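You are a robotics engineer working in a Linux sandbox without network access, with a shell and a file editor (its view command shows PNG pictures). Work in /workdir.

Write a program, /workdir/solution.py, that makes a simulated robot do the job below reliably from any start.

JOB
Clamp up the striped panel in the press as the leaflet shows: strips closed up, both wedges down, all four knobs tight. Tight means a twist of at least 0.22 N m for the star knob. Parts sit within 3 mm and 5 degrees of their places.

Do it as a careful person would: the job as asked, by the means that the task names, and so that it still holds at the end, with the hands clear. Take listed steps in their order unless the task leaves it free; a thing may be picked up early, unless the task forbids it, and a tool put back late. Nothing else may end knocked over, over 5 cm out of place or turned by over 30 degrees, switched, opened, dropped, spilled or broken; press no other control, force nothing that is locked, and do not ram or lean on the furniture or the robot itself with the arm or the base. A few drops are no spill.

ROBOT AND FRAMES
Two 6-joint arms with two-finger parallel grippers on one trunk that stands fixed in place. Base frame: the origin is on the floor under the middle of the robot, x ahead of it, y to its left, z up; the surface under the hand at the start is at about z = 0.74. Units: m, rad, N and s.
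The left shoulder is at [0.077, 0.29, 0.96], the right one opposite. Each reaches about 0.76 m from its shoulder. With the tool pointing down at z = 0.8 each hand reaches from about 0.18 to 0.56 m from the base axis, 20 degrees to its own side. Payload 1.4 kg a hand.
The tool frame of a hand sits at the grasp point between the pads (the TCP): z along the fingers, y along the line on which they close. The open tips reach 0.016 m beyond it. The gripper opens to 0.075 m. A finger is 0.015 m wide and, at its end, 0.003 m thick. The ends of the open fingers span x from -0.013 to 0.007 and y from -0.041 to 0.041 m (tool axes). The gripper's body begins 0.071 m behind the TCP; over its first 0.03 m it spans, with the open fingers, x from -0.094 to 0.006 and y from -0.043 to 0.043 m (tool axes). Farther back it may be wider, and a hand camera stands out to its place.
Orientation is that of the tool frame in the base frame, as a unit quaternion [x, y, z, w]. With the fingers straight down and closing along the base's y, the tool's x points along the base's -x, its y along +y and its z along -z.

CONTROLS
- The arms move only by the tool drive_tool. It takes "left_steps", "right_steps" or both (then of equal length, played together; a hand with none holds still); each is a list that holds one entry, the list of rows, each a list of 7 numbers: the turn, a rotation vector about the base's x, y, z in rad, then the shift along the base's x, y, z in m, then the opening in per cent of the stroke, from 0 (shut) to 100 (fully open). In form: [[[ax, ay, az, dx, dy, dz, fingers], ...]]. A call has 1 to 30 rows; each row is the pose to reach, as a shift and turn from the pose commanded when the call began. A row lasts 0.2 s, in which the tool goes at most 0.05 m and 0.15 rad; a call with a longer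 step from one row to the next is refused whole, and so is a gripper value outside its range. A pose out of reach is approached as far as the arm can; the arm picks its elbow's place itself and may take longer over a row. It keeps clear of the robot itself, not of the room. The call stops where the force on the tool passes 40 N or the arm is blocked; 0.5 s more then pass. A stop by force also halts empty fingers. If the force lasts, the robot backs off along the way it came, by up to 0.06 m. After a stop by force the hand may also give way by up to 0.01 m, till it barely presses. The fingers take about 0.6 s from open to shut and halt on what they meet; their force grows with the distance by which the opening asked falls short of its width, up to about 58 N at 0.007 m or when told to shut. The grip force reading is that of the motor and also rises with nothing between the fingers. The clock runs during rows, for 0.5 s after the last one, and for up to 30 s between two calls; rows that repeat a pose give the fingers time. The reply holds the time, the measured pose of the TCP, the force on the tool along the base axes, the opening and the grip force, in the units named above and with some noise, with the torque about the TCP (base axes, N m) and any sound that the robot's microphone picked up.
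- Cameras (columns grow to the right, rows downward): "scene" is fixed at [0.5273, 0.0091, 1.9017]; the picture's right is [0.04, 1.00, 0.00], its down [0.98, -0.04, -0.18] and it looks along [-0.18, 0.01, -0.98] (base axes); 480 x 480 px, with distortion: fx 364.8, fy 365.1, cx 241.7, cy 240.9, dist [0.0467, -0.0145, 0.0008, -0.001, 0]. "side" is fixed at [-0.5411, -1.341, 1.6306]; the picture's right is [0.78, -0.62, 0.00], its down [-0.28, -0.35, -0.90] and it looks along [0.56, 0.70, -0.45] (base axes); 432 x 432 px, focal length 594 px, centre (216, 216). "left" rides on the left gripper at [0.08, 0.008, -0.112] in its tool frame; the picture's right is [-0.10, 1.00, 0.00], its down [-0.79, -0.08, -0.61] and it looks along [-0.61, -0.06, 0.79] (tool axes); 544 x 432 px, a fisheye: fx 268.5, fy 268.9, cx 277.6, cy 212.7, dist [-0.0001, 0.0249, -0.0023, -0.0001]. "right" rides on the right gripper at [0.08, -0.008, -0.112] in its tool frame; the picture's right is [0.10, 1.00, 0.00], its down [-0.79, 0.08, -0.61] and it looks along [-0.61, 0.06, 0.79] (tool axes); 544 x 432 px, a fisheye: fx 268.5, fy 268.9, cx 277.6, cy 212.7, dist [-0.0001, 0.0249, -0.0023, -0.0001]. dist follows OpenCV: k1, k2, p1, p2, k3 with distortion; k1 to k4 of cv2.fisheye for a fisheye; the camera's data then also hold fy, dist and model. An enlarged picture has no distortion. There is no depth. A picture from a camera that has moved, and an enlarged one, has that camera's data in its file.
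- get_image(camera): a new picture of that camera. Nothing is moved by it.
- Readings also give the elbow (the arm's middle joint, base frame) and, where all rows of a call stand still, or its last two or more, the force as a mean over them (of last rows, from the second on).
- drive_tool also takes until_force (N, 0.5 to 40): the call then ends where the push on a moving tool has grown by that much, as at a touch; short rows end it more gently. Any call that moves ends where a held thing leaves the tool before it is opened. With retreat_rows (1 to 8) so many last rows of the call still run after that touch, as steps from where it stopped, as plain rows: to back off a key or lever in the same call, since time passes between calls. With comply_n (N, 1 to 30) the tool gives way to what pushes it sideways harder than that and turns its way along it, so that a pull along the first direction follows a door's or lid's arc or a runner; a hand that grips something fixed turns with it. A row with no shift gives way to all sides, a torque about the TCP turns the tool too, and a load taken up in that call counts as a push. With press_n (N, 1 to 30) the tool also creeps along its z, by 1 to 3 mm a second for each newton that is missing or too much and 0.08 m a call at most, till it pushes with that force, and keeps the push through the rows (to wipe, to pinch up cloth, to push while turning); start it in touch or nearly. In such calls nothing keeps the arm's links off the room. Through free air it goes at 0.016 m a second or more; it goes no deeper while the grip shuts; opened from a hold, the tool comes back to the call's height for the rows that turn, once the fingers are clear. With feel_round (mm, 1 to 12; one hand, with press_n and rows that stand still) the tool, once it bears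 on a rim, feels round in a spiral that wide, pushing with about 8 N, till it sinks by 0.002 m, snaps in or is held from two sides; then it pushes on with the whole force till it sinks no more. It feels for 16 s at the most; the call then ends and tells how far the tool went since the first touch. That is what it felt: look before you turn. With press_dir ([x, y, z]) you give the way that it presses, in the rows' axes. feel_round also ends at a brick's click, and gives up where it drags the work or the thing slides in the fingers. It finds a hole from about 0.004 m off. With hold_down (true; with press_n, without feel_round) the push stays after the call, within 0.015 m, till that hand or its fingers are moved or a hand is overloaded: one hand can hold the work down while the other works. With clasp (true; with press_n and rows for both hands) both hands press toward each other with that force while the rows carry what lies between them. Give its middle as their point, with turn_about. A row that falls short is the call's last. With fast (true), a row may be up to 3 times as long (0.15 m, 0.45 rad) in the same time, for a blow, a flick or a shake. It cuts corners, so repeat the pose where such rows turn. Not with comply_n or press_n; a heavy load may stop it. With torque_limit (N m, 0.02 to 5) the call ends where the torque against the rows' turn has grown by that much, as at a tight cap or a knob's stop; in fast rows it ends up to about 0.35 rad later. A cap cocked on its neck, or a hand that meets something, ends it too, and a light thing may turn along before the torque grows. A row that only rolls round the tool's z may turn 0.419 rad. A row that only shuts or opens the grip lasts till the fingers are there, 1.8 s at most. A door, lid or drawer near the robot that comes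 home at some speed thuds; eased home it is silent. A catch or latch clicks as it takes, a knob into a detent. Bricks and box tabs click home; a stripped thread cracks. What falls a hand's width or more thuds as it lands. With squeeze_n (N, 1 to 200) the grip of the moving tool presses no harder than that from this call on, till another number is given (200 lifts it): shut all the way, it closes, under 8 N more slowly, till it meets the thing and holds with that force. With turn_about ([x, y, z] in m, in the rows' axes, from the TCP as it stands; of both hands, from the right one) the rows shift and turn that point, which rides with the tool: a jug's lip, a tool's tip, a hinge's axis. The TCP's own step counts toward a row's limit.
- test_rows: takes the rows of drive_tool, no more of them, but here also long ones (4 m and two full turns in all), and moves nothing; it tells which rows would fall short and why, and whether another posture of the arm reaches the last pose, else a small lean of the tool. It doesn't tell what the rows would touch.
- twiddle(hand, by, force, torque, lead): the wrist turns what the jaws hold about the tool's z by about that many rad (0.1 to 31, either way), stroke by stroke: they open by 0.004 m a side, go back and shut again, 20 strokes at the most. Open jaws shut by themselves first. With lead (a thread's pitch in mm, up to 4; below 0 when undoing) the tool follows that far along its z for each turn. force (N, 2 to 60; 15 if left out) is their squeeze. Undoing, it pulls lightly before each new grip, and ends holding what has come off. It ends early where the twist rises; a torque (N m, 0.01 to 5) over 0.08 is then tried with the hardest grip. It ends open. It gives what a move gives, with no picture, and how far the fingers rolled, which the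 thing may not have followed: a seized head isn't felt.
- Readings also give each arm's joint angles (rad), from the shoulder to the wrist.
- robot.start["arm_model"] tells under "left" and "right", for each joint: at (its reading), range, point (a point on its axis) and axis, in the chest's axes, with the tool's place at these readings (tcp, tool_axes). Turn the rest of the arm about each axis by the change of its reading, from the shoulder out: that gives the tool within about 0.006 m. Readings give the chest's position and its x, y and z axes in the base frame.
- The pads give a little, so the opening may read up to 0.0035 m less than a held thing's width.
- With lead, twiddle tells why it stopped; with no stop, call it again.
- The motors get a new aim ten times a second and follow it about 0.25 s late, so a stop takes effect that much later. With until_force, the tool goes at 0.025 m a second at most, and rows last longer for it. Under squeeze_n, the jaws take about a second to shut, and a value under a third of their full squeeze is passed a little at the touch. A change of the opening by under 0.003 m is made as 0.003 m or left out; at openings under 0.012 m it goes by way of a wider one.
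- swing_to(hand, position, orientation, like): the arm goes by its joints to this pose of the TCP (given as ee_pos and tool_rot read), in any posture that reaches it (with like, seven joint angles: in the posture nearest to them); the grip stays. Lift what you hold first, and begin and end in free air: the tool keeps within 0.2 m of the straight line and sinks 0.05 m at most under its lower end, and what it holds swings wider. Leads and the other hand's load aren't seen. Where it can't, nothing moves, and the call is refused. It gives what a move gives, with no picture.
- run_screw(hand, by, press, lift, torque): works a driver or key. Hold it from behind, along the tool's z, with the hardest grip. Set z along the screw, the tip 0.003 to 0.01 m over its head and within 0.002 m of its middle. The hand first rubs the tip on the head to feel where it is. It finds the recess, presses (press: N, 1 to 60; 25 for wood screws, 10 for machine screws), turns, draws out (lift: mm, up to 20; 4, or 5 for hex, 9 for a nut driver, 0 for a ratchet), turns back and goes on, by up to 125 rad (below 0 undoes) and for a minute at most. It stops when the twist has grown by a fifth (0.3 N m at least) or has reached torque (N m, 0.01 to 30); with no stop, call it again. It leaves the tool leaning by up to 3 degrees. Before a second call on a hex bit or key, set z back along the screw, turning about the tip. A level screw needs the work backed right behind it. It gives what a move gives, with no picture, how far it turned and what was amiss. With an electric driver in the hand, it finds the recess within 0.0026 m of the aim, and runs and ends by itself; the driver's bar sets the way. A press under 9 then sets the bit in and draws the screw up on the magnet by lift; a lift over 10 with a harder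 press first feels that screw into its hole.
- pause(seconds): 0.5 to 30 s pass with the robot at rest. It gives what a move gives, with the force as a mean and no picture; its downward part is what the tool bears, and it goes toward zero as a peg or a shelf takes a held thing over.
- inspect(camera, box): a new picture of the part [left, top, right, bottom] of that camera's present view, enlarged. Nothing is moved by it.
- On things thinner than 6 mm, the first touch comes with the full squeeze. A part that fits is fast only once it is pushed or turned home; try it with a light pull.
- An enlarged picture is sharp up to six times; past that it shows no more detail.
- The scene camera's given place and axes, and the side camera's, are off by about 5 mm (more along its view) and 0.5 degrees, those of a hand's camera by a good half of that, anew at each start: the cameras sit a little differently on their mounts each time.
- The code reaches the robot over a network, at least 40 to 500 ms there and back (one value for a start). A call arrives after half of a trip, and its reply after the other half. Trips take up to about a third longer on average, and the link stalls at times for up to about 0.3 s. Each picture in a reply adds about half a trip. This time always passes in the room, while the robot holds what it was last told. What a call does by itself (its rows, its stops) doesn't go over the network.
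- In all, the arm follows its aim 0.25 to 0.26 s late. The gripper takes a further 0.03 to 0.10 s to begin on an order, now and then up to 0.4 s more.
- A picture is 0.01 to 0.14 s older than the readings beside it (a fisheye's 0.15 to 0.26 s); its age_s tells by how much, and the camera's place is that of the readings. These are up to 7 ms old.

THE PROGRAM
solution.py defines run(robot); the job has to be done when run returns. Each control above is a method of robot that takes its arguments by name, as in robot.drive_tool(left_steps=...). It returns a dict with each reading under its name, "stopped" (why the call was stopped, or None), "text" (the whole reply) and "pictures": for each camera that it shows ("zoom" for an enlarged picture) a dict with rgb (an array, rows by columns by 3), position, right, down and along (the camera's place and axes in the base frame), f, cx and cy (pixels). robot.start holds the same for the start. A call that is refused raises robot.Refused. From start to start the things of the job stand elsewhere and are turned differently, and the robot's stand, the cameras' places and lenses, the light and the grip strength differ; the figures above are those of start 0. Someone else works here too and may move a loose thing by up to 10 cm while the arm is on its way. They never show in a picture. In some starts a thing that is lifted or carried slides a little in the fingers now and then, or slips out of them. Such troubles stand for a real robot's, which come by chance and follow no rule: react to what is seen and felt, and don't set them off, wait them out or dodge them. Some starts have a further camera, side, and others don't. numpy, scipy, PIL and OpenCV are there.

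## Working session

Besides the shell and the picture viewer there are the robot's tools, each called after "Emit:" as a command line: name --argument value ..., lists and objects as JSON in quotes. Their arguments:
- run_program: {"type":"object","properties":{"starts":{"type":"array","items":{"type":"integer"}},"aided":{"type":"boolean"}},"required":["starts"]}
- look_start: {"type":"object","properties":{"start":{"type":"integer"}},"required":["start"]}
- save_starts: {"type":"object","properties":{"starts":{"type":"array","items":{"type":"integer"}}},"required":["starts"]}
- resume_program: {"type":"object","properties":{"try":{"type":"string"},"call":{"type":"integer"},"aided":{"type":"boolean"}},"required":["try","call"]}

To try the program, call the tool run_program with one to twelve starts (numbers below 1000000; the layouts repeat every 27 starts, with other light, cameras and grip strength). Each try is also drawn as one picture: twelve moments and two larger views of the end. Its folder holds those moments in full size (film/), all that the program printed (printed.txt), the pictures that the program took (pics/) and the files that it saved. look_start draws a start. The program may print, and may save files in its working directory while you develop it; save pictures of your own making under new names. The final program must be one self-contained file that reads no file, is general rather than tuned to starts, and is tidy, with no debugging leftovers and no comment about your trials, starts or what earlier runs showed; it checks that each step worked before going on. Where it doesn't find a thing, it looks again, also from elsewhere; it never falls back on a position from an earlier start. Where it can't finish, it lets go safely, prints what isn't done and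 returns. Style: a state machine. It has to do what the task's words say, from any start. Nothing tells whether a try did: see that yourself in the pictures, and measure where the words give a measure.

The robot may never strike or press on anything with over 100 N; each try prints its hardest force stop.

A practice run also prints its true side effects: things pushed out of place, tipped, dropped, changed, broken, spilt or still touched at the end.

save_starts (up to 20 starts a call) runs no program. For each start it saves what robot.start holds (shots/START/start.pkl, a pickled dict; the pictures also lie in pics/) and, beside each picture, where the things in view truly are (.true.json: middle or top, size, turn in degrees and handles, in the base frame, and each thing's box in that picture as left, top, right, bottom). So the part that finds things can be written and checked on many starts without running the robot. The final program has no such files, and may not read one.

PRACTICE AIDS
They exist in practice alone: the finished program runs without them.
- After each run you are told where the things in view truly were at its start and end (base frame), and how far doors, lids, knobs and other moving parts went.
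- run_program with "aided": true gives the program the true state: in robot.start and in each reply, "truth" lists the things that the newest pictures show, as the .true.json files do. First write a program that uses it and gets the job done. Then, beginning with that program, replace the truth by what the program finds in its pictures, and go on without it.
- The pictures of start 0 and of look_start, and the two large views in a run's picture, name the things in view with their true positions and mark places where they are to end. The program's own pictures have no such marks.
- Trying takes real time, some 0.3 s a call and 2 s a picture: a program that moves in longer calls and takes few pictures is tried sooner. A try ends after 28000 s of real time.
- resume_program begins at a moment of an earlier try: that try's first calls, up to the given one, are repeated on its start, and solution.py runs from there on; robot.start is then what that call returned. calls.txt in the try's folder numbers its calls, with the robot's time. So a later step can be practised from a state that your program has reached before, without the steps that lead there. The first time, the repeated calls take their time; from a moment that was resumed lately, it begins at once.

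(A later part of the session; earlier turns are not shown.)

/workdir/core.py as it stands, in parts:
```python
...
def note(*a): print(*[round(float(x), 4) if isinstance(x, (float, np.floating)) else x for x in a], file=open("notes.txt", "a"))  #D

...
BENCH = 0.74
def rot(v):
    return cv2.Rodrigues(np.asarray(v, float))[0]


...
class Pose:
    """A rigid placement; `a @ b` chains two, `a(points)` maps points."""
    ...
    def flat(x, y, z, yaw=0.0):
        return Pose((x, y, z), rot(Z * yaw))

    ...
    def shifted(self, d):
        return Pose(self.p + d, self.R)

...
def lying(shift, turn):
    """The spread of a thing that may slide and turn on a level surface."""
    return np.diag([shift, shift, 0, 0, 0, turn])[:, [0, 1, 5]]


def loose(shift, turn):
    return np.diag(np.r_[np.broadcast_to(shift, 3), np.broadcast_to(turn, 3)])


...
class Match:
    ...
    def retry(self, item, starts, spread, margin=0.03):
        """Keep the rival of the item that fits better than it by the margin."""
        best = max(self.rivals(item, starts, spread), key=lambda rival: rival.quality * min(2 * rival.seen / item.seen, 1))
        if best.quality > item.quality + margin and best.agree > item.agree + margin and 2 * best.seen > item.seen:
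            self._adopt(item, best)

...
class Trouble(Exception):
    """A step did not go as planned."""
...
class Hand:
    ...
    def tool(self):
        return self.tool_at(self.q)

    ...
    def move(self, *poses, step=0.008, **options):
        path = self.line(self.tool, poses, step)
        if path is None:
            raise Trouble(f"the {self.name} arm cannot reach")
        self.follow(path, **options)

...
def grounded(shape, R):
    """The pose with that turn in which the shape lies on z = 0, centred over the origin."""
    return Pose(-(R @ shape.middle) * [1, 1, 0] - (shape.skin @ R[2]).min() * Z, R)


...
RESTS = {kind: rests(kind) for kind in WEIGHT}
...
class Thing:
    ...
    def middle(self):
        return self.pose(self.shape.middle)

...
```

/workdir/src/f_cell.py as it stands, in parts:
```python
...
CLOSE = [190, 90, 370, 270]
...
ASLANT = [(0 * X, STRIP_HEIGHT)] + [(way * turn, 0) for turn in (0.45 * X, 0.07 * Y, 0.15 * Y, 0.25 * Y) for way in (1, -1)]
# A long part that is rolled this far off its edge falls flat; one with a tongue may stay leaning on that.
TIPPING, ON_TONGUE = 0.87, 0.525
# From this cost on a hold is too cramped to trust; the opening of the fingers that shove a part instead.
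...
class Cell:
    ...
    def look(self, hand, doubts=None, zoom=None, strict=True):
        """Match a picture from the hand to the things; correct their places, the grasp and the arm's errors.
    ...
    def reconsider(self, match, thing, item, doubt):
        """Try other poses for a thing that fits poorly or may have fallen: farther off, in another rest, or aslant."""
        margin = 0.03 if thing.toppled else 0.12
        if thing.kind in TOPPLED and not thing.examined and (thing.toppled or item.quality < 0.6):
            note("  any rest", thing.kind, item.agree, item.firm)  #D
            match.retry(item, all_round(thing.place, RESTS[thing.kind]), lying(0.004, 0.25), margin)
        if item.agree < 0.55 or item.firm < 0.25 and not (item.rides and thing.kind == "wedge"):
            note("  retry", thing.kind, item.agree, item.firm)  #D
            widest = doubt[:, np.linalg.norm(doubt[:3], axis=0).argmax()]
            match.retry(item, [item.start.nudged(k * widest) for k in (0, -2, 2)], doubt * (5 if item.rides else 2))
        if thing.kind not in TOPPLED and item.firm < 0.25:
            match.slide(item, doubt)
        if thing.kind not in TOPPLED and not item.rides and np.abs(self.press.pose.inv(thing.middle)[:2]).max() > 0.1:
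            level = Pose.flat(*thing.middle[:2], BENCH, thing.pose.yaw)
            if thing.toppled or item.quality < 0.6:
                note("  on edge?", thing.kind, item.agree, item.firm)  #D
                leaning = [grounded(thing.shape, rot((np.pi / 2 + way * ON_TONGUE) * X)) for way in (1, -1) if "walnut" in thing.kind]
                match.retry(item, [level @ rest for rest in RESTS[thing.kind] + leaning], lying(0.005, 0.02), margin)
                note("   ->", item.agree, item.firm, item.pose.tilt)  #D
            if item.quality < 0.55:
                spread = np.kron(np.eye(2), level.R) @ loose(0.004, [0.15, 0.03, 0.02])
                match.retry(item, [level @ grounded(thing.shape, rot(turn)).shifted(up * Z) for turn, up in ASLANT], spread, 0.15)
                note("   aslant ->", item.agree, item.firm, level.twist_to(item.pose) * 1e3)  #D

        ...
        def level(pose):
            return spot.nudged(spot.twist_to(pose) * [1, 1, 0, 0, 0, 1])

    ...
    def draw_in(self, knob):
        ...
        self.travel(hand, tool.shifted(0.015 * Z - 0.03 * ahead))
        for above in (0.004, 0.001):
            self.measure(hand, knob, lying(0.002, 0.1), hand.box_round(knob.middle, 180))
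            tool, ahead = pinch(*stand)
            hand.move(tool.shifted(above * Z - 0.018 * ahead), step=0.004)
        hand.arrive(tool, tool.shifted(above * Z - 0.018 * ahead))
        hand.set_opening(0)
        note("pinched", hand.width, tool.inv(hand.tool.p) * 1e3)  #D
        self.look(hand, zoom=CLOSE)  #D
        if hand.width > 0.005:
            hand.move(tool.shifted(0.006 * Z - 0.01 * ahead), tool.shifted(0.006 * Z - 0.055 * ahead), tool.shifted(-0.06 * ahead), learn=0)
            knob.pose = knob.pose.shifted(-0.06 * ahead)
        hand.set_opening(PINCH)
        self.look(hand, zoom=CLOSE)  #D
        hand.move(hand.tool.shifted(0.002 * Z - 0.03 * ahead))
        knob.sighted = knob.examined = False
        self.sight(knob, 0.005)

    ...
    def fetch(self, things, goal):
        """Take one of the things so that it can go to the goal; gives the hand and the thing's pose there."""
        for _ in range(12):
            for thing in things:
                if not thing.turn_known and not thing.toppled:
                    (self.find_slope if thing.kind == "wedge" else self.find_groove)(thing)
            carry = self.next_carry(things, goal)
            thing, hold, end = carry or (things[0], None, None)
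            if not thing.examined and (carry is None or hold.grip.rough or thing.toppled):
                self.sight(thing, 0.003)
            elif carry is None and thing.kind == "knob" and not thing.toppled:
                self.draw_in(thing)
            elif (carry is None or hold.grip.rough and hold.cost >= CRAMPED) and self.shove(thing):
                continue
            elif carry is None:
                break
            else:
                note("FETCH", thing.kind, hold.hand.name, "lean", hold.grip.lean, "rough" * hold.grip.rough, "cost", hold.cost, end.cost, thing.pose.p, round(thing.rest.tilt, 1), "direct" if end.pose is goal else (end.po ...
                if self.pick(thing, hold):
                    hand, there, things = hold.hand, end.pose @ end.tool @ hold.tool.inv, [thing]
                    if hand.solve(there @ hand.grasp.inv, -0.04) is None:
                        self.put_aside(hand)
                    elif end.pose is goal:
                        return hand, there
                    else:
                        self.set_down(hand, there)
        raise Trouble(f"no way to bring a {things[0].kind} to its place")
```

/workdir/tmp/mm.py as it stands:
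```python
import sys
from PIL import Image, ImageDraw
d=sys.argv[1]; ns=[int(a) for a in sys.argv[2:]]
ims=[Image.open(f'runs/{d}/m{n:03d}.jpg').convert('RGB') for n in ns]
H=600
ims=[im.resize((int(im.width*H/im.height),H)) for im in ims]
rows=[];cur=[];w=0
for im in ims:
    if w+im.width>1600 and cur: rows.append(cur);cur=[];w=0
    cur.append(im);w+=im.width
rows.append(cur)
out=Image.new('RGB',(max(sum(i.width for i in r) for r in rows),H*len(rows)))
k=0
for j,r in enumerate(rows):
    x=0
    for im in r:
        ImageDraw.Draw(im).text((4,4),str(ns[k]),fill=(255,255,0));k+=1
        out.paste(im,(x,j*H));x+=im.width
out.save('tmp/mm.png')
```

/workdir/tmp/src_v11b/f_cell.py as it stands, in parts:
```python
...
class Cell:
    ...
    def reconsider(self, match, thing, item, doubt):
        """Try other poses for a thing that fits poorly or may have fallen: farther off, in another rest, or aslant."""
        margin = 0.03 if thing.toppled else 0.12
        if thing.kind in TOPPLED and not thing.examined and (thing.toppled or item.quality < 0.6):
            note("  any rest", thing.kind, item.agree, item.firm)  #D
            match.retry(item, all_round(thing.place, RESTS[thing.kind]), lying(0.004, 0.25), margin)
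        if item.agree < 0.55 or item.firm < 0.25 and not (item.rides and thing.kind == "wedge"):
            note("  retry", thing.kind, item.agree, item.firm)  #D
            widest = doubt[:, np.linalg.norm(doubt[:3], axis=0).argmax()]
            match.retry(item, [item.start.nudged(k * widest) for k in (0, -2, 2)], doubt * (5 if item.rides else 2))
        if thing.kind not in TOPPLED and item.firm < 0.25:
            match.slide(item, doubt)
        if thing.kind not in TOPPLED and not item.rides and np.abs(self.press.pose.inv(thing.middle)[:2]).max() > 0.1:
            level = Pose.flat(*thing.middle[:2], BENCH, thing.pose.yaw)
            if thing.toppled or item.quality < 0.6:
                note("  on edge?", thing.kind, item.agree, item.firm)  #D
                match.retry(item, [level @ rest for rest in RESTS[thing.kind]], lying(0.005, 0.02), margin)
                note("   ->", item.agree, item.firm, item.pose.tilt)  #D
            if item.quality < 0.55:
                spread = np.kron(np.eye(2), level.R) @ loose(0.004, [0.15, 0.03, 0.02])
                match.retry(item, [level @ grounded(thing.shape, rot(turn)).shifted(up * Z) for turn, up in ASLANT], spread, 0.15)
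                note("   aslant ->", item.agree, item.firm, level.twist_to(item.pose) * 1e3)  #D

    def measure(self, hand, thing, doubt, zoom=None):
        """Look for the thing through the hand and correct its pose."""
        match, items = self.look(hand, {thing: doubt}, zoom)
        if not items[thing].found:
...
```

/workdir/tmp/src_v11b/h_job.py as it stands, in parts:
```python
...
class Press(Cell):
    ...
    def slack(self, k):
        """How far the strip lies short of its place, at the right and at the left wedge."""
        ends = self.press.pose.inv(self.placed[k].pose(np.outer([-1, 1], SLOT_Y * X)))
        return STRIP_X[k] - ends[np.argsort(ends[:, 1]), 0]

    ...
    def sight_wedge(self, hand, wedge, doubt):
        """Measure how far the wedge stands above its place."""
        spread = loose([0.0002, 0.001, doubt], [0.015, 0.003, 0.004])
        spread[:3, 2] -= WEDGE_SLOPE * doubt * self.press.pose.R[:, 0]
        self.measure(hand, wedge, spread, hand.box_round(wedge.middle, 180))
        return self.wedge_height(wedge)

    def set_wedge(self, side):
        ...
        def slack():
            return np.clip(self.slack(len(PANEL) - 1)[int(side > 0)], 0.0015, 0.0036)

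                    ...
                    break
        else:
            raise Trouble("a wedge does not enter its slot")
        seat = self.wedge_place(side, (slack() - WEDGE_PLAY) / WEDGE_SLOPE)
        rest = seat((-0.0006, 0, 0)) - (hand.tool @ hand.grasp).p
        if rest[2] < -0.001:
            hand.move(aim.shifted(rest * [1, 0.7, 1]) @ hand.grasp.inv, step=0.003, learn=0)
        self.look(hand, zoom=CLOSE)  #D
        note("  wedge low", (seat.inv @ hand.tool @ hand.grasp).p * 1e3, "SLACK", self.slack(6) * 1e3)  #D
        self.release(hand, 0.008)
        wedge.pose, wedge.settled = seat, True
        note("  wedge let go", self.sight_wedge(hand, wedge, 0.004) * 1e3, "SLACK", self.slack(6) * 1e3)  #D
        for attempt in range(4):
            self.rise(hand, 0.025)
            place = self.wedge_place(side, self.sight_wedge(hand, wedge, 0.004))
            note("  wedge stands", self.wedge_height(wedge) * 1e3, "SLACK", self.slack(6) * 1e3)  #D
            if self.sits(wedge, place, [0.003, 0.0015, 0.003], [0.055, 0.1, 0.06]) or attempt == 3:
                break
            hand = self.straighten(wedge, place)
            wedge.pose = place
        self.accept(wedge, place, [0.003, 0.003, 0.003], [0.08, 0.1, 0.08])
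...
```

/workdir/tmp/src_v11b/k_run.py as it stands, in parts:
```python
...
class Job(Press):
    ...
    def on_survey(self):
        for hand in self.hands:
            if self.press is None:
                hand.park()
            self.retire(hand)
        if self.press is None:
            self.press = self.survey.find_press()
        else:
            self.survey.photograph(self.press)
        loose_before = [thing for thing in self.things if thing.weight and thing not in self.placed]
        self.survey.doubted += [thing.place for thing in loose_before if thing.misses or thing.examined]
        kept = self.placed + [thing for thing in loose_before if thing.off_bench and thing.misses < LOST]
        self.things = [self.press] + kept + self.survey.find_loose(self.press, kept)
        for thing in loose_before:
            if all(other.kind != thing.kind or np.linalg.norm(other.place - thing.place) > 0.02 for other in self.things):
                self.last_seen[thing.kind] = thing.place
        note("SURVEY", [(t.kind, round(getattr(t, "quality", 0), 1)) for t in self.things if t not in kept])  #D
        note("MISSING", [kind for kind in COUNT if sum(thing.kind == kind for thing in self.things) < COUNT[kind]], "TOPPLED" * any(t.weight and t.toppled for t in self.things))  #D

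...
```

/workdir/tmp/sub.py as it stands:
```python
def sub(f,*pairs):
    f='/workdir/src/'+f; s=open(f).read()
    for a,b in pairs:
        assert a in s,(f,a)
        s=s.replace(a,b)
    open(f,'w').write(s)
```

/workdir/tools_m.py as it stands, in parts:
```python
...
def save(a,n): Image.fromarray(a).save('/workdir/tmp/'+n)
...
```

```bash
cd /workdir/tmp; python - <<'E'
from sub import sub
sub('f_cell.py',
('''                leaning = [grounded(thing.shape, rot((np.pi / 2 + way * ON_TONGUE) * X)) for way in (1, -1) if "walnut" in thing.kind]
                match.retry(item, [level @ rest for rest in RESTS[thing.kind] + leaning], lying(0.005, 0.02), margin)
                note("   ->", item.agree, item.firm, item.pose.tilt)  #D
            if item.quality < 0.55:
                spread = np.kron(np.eye(2), level.R) @ loose(0.004, [0.15, 0.03, 0.02])
                match.retry(item, [level @ grounded(thing.shape, rot(turn)).shifted(up * Z) for turn, up in ASLANT], spread, 0.15)
''','''                match.retry(item, [level @ rest for rest in RESTS[thing.kind]], lying(0.005, 0.02), margin)
                note("   ->", item.agree, item.firm, item.pose.tilt)  #D
            if item.quality < 0.6 and "walnut" in thing.kind:
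                leaning = [level @ grounded(thing.shape, rot((np.pi / 2 + way * ON_TONGUE) * X)) for way in (1, -1)]
                match.retry(item, leaning, axes @ loose([0.007, 0.007, 0.001], [0.04, 0.003, 0.02]), 0.12)
                note("   leaning ->", item.agree, item.firm, item.pose.tilt)  #D
            if item.quality < 0.55:
                aslant = [level @ grounded(thing.shape, rot(turn)).shifted(up * Z) for turn, up in ASLANT]
                match.retry(item, aslant, axes @ loose(0.004, [0.15, 0.03, 0.02]), 0.15)
'''),
('''            level = Pose.flat(*thing.middle[:2], BENCH, thing.pose.yaw)
            if thing.toppled or item.quality < 0.6:''','''            level = Pose.flat(*thing.middle[:2], BENCH, thing.pose.yaw)
            axes = np.kron(np.eye(2), level.R)
            if thing.toppled or item.quality < 0.6:'''),
('TIPPING, ON_TONGUE = 0.87, 0.525','TIPPING, ON_TONGUE = 0.87, 0.51'))
E
cd ..; ./freeze.sh; ls runs/076_start441/pics | head -60 | tr '\n' ' '; grep -n guess runs/076_start441/notes.txt | awk -F: '$1>200' | grep -E "bar|walnut" | sed -n 1,5p; grep -n -E "^STATE|^SURVEY" runs/076_start441/notes.txt | head -12 | cut -c1-400
```

```text
203_zoom.json 203_zoom.png 206_right.json 206_right.png 207_zoom.json 207_zoom.png 211_right.json 211_right.png 212_right.json 212_right.png 213_scene.json 213_scene.png 216_scene.json 216_scene.png 217_zoom.json 217_zoom.png 218_zoom.json 218_zoom.png 219_zoom.json 219_zoom.png 220_zoom.json 220_zoom.png 221_zoom.json 221_zoom.png 222_zoom.json 222_zoom.png 223_zoom.json 223_zoom.png 224_zoom.json 224_zoom.png 229_right.json 229_right.png 233_right.json 233_right.png 234_scene.json 234_scene.png 237_scene.json 237_scene.png 238_zoom.json 238_zoom.png 239_zoom.json 239_zoom.png 240_zoom.json 240_zoom.png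 241_zoom.json 241_zoom.png 242_zoom.json 242_zoom.png 243_zoom.json 243_zoom.png 244_zoom.json 244_zoom.png 245_zoom.json 245_zoom.png 246_scene.json 246_scene.png 247_scene.json 247_scene.png 248_zoom.json 248_zoom.png 201:  guess bar [440.57 189.93] 3 0.16 0.22
202:  guess bar [419.13 181.45] -3 0.26 0.22
203:  guess bar [416.69 190.54] -3 0.27 0.18
204:  guess bar [419.56 185.69] 0 0.48 0.34
205:  guess bar [419.25 190.73] 0 0.38 0.24
1:STATE LAY_STRIP 171 345.3
21:STATE RECOVER 178 364.7
22:STATE SURVEY 180 364.7
713:SURVEY [('press', 0), ('leaflet', 0), ('narrow ash', 2.0), ('wide ash', 1.9), ('bar', 1.7), ('narrow walnut', 1.5), ('bar', 1.2), ('knob', 1.7), ('knob', 1.7), ('knob', 1.6), ('wedge', 1.9), ('wedge', 1.8), ('knob', 1.4), ('stranger', 0), ('stranger', 0), ('stranger', 0)]
715:STATE LAY_STRIP 191 373.4
731:STATE RECOVER 198 422.4
732:STATE SURVEY 200 422.4
1303:SURVEY [('press', 0), ('leaflet', 0), ('narrow ash', 2.0), ('wide ash', 1.9), ('bar', 1.8), ('narrow walnut', 1.5), ('knob', 1.7), ('knob', 1.6), ('knob', 1.6), ('wedge', 1.9), ('wedge', 1.8), ('knob', 1.4), ('stranger', 0), ('stranger', 0), ('stranger', 0), ('stranger', 0)]
1305:STATE LAY_STRIP 211 429.0
1307:STATE RECOVER 211 429.0
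1308:STATE SURVEY 212 429.0
2024:SURVEY [('press', 0), ('leaflet', 0), ('narrow ash', 2.0), ('wide ash', 1.9), ('bar', 1.7), ('narrow walnut', 1.5), ('knob', 1.7), ('knob', 1.7), ('knob', 1.6), ('wedge', 1.8), ('wedge', 1.8), ('knob', 1.4), ('stranger', 0), ('stranger', 0), ('stranger', 0), ('stranger', 0)]
```

```bash
cd /workdir; python - <<'E'
from PIL import Image
ims=[Image.open(f'runs/076_start441/pics/{n}.png').convert('RGB') for n in ('233_right','239_zoom','243_zoom')]
H=480; ims=[i.resize((int(i.width*H/i.height),H)) for i in ims]
o=Image.new('RGB',(sum(i.width for i in ims),H)); x=0
for i in ims: o.paste(i,(x,0)); x+=i.width
o.save('tmp/mont.png')
E
```

```text
(no output)
```

View /workdir/tmp/mont.png

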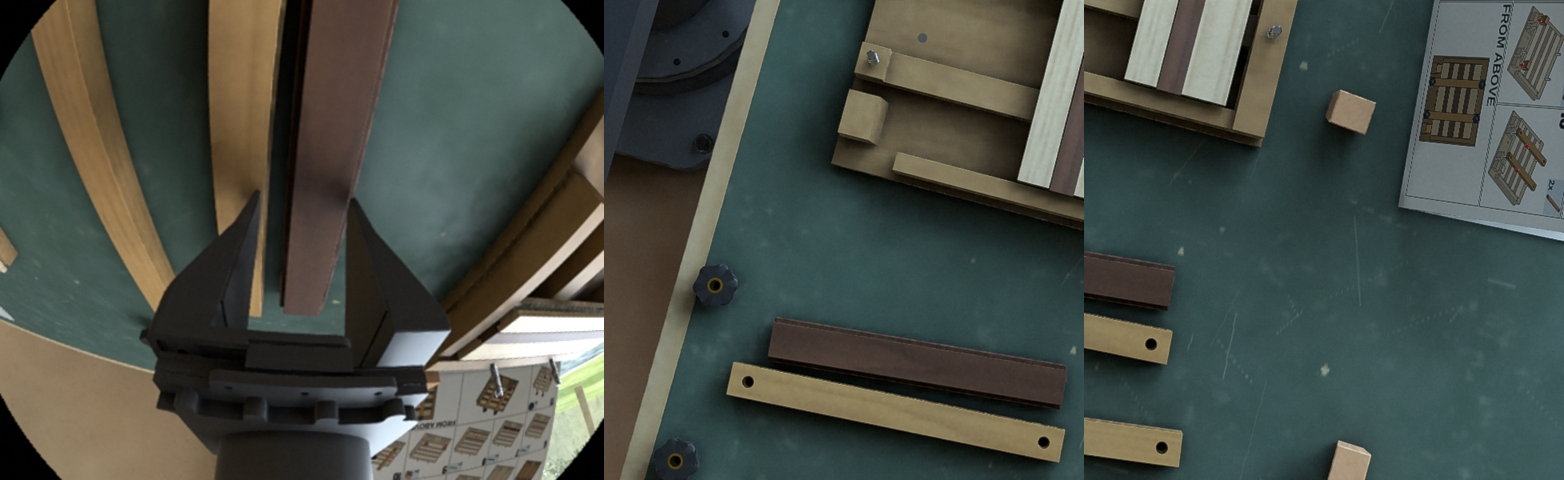

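```bash
cd /workdir/tmp; python - <<'E'
from sub import sub
sub('k_run.py',
('''        for thing in loose_before:
            if all(''','''        for thing in loose_before:
            thing.examined = False
            if all('''))
sub('f_cell.py',
('''        raise Trouble(f"no way to bring a''','''        things[0].misses += 1
        raise Trouble(f"no way to bring a'''))
E
cd ..; ./freeze.sh; echo "076_start441/ck_200.pkl SURVEY" > tmp/resume.txt; echo CLOSE_STRIP > tmp/halt.txt
```

```text
(no output)
```

Emit:
resume_program --try "076_start441" --call 200 --aided true

```text
start 441: the program ran to its end; ended at 518 s after 37 calls; force stops 1, the hardest at 40 N; side effects: none; picture: runs/078_start441/film.png
truly, at the start (base frame, m): wide ash strip middle [0.389, 0.245, 0.749], turned -3.0 degrees; narrow walnut strip middle [0.373, 0.333, 0.749], turned 9.0 degrees; narrow ash strip middle [0.514, -0.281, 0.749], turned 3.0 degrees; wide walnut strip middle [0.44, -0.335, 0.749], turned 0.0 degrees; narrow ash strip middle [0.432, 0.185, 0.749], turned 0.0 degrees; narrow walnut strip middle [0.47, 0.13, 0.749], turned -5.0 degrees; wide ash strip middle [0.454, 0.383, 0.749], turned -179.0 degrees; press wedge middle [0.662, -0.169, 0.763], turned -6.0 degrees; oak clamping bar middle [0.433, -0.391, 0.75], turned -87.0 degrees; press wedge middle [0.722, -0.435, 0.763], turned -92.0 degrees; oak clamping bar middle [0.461, -0.474, 0.75], turned -83.0 degrees; star knob middle [0.265, -0.331, 0.751], turned 111.0 degrees; star knob middle [0.683, -0.494, 0.751], turned 162.0 degrees; star knob middle [0.408, -0.585, 0.751], turned 140.0 degrees; star knob middle [0.273, -0.472, 0.751], turned 24.0 degrees
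truly, at the end (base frame, m):
```

```bash
cd /workdir; grep -v -E "guess|still|^CALL|^look|^move|grasp change" runs/078_start441/notes.txt | cut -c1-200 | head -70
```

```text
STATE SURVEY 200 423.2
SURVEY [('press', 0), ('leaflet', 0), ('narrow ash', 2.0), ('wide ash', 1.9), ('bar', 1.7), ('narrow walnut', 1.5), ('knob', 1.7), ('knob', 1.7), ('knob', 1.6), ('wedge', 1.9), ('wedge', 1.8), ('knob'
MISSING ['bar'] 
STATE LAY_STRIP 211 429.0
  retry wide walnut 0.2013 0.1321
  slide [-31.84   0.01  -0.  ] True 0.2602 0.1838 was 0.2013 0.1321
  on edge? wide walnut 0.2013 0.1321
   -> 0.66 0.4066 0.0
   leaning -> 0.66 0.4066 0.0
   aslant -> 0.66 0.4066 [ 2.94  8.51  0.    0.    0.   -2.41]
  pic 35
FETCH wide walnut right lean 0.0  cost 15.2 0 [ 0.45 -0.35  0.74] 0.0 direct
  pic 36
pick wide walnut seen off [-2.2   3.13  0.    0.    0.    1.23] 0.98
arrived [-0.36  0.25 -0.75] [1.5 0.2 2. ]
gripped wide walnut 0.0328 0.036 off [0.66 0.42 1.17]
  retry wide walnut 0.462 0.1683
  pic 37
  pic 38
  retry wide walnut 0.4402 0.2943
  pic 39
SITS wide walnut [-0.3, 1.3, 0.0, 0.0, 0.0, -21.1]
STATE CLOSE_STRIP 233 505.4
TRUTH  
```

View /workdir/runs/078_start441/film.png

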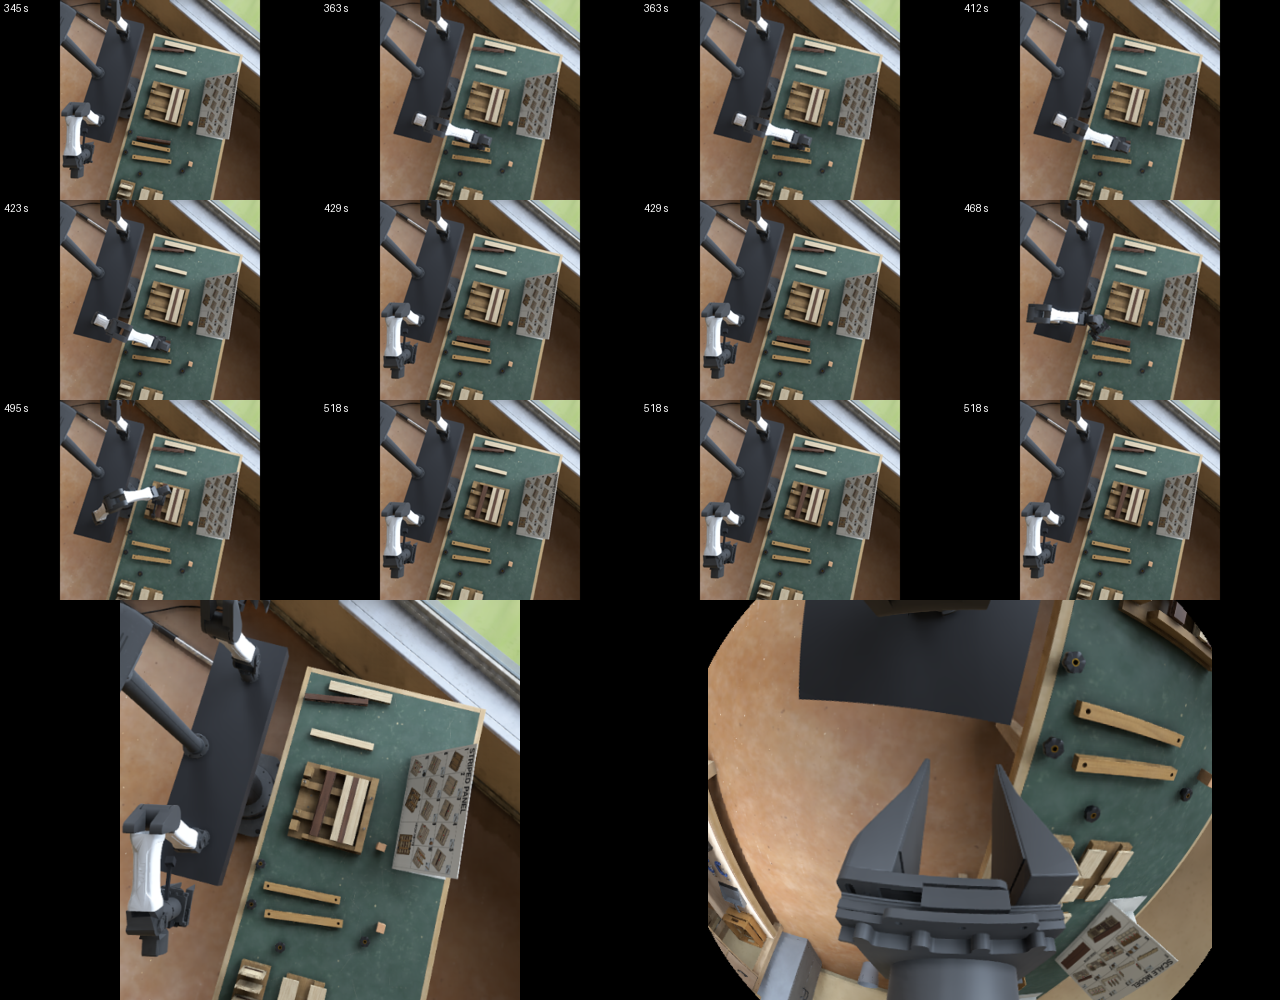

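```bash
cd /workdir; python tmp/mm.py 078_start441 37 39; tail -5 runs/078_start441/calls.txt; cat runs/078_start441/printed.txt | cut -c1-300; grep -E "^CALL" runs/078_start441/notes.txt runs/076_start441/notes.txt | cut -c1-300
```

```text
233 505.7 s get_image
234 513.2 s drive_tool
235 516.6 s drive_tool
236 517.7 s swing_to
237 518.0 s get_image
runs/076_start441/notes.txt:CALL 198 drive_tool ['stopped in row 4 (right hand): the force on the tool passed its limit at 40 N (the readings are from after the stop); the commanded pose is now the measured one']
```

```bash
cd /workdir/tmp; python - <<'E'
from sub import sub
sub('h_job.py',
('''        self.look(hand, zoom=CLOSE)  #D
        note("  wedge low"''','''        note("  wedge low"'''),
('''        note("  wedge let go", self.sight_wedge(hand, wedge, 0.004) * 1e3, "SLACK", self.slack(6) * 1e3)  #D
''',''))
sub('f_cell.py',
('''        self.look(hand, zoom=CLOSE)  #D
        if hand.width > 0.005:''','''        if hand.width > 0.005:'''),
('''        self.look(hand, zoom=CLOSE)  #D
        hand.move(hand.tool.shifted(0.002 * Z - 0.03 * ahead))''','''        hand.move(hand.tool.shifted(0.002 * Z - 0.03 * ahead))'''))
E
cd ..; grep -n "#D" src/*.py | grep -v "note(" ; ./freeze.sh; : > tmp/halt.txt; rm -rf tmp/src_v12; cp -r src tmp/src_v12
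```

```text
src/a_base.py:11:np.set_printoptions(precision=2, suppress=True, linewidth=220)  #D
src/e_dev.py:1:class DEV:  #D
src/e_dev.py:2:    n = 0  #D
src/e_dev.py:3:    hook = staticmethod(lambda job, state: None)  #D
src/e_dev.py:4:    @staticmethod  #D
src/e_dev.py:5:    def show(m):  #D
src/e_dev.py:6:        import dev, os, pickle  #D
src/e_dev.py:8:        cv2.imwrite(f"m{DEV.n:03d}.jpg", dev.grid([dev.draw(m, k, 1.5) for k in range(len(m.views))], len(m.views))[..., ::-1], [1, 85])  #D
src/e_dev.py:9:        os.path.exists("/workdir/tmp/keep.txt") and pickle.dump(m, open(f"m{DEV.n:03d}.pkl", "wb"))  #D
src/e_survey.py:290:                    thing.quality = quality  #D
src/e_survey.py:299:        self.plan = plan  #D
src/f_cell.py:47:        self.lean = lean  #D
src/f_cell.py:155:        DEV.show(match)  #D
src/k_run.py:152:            DEV.hook(self, state)  #D
```

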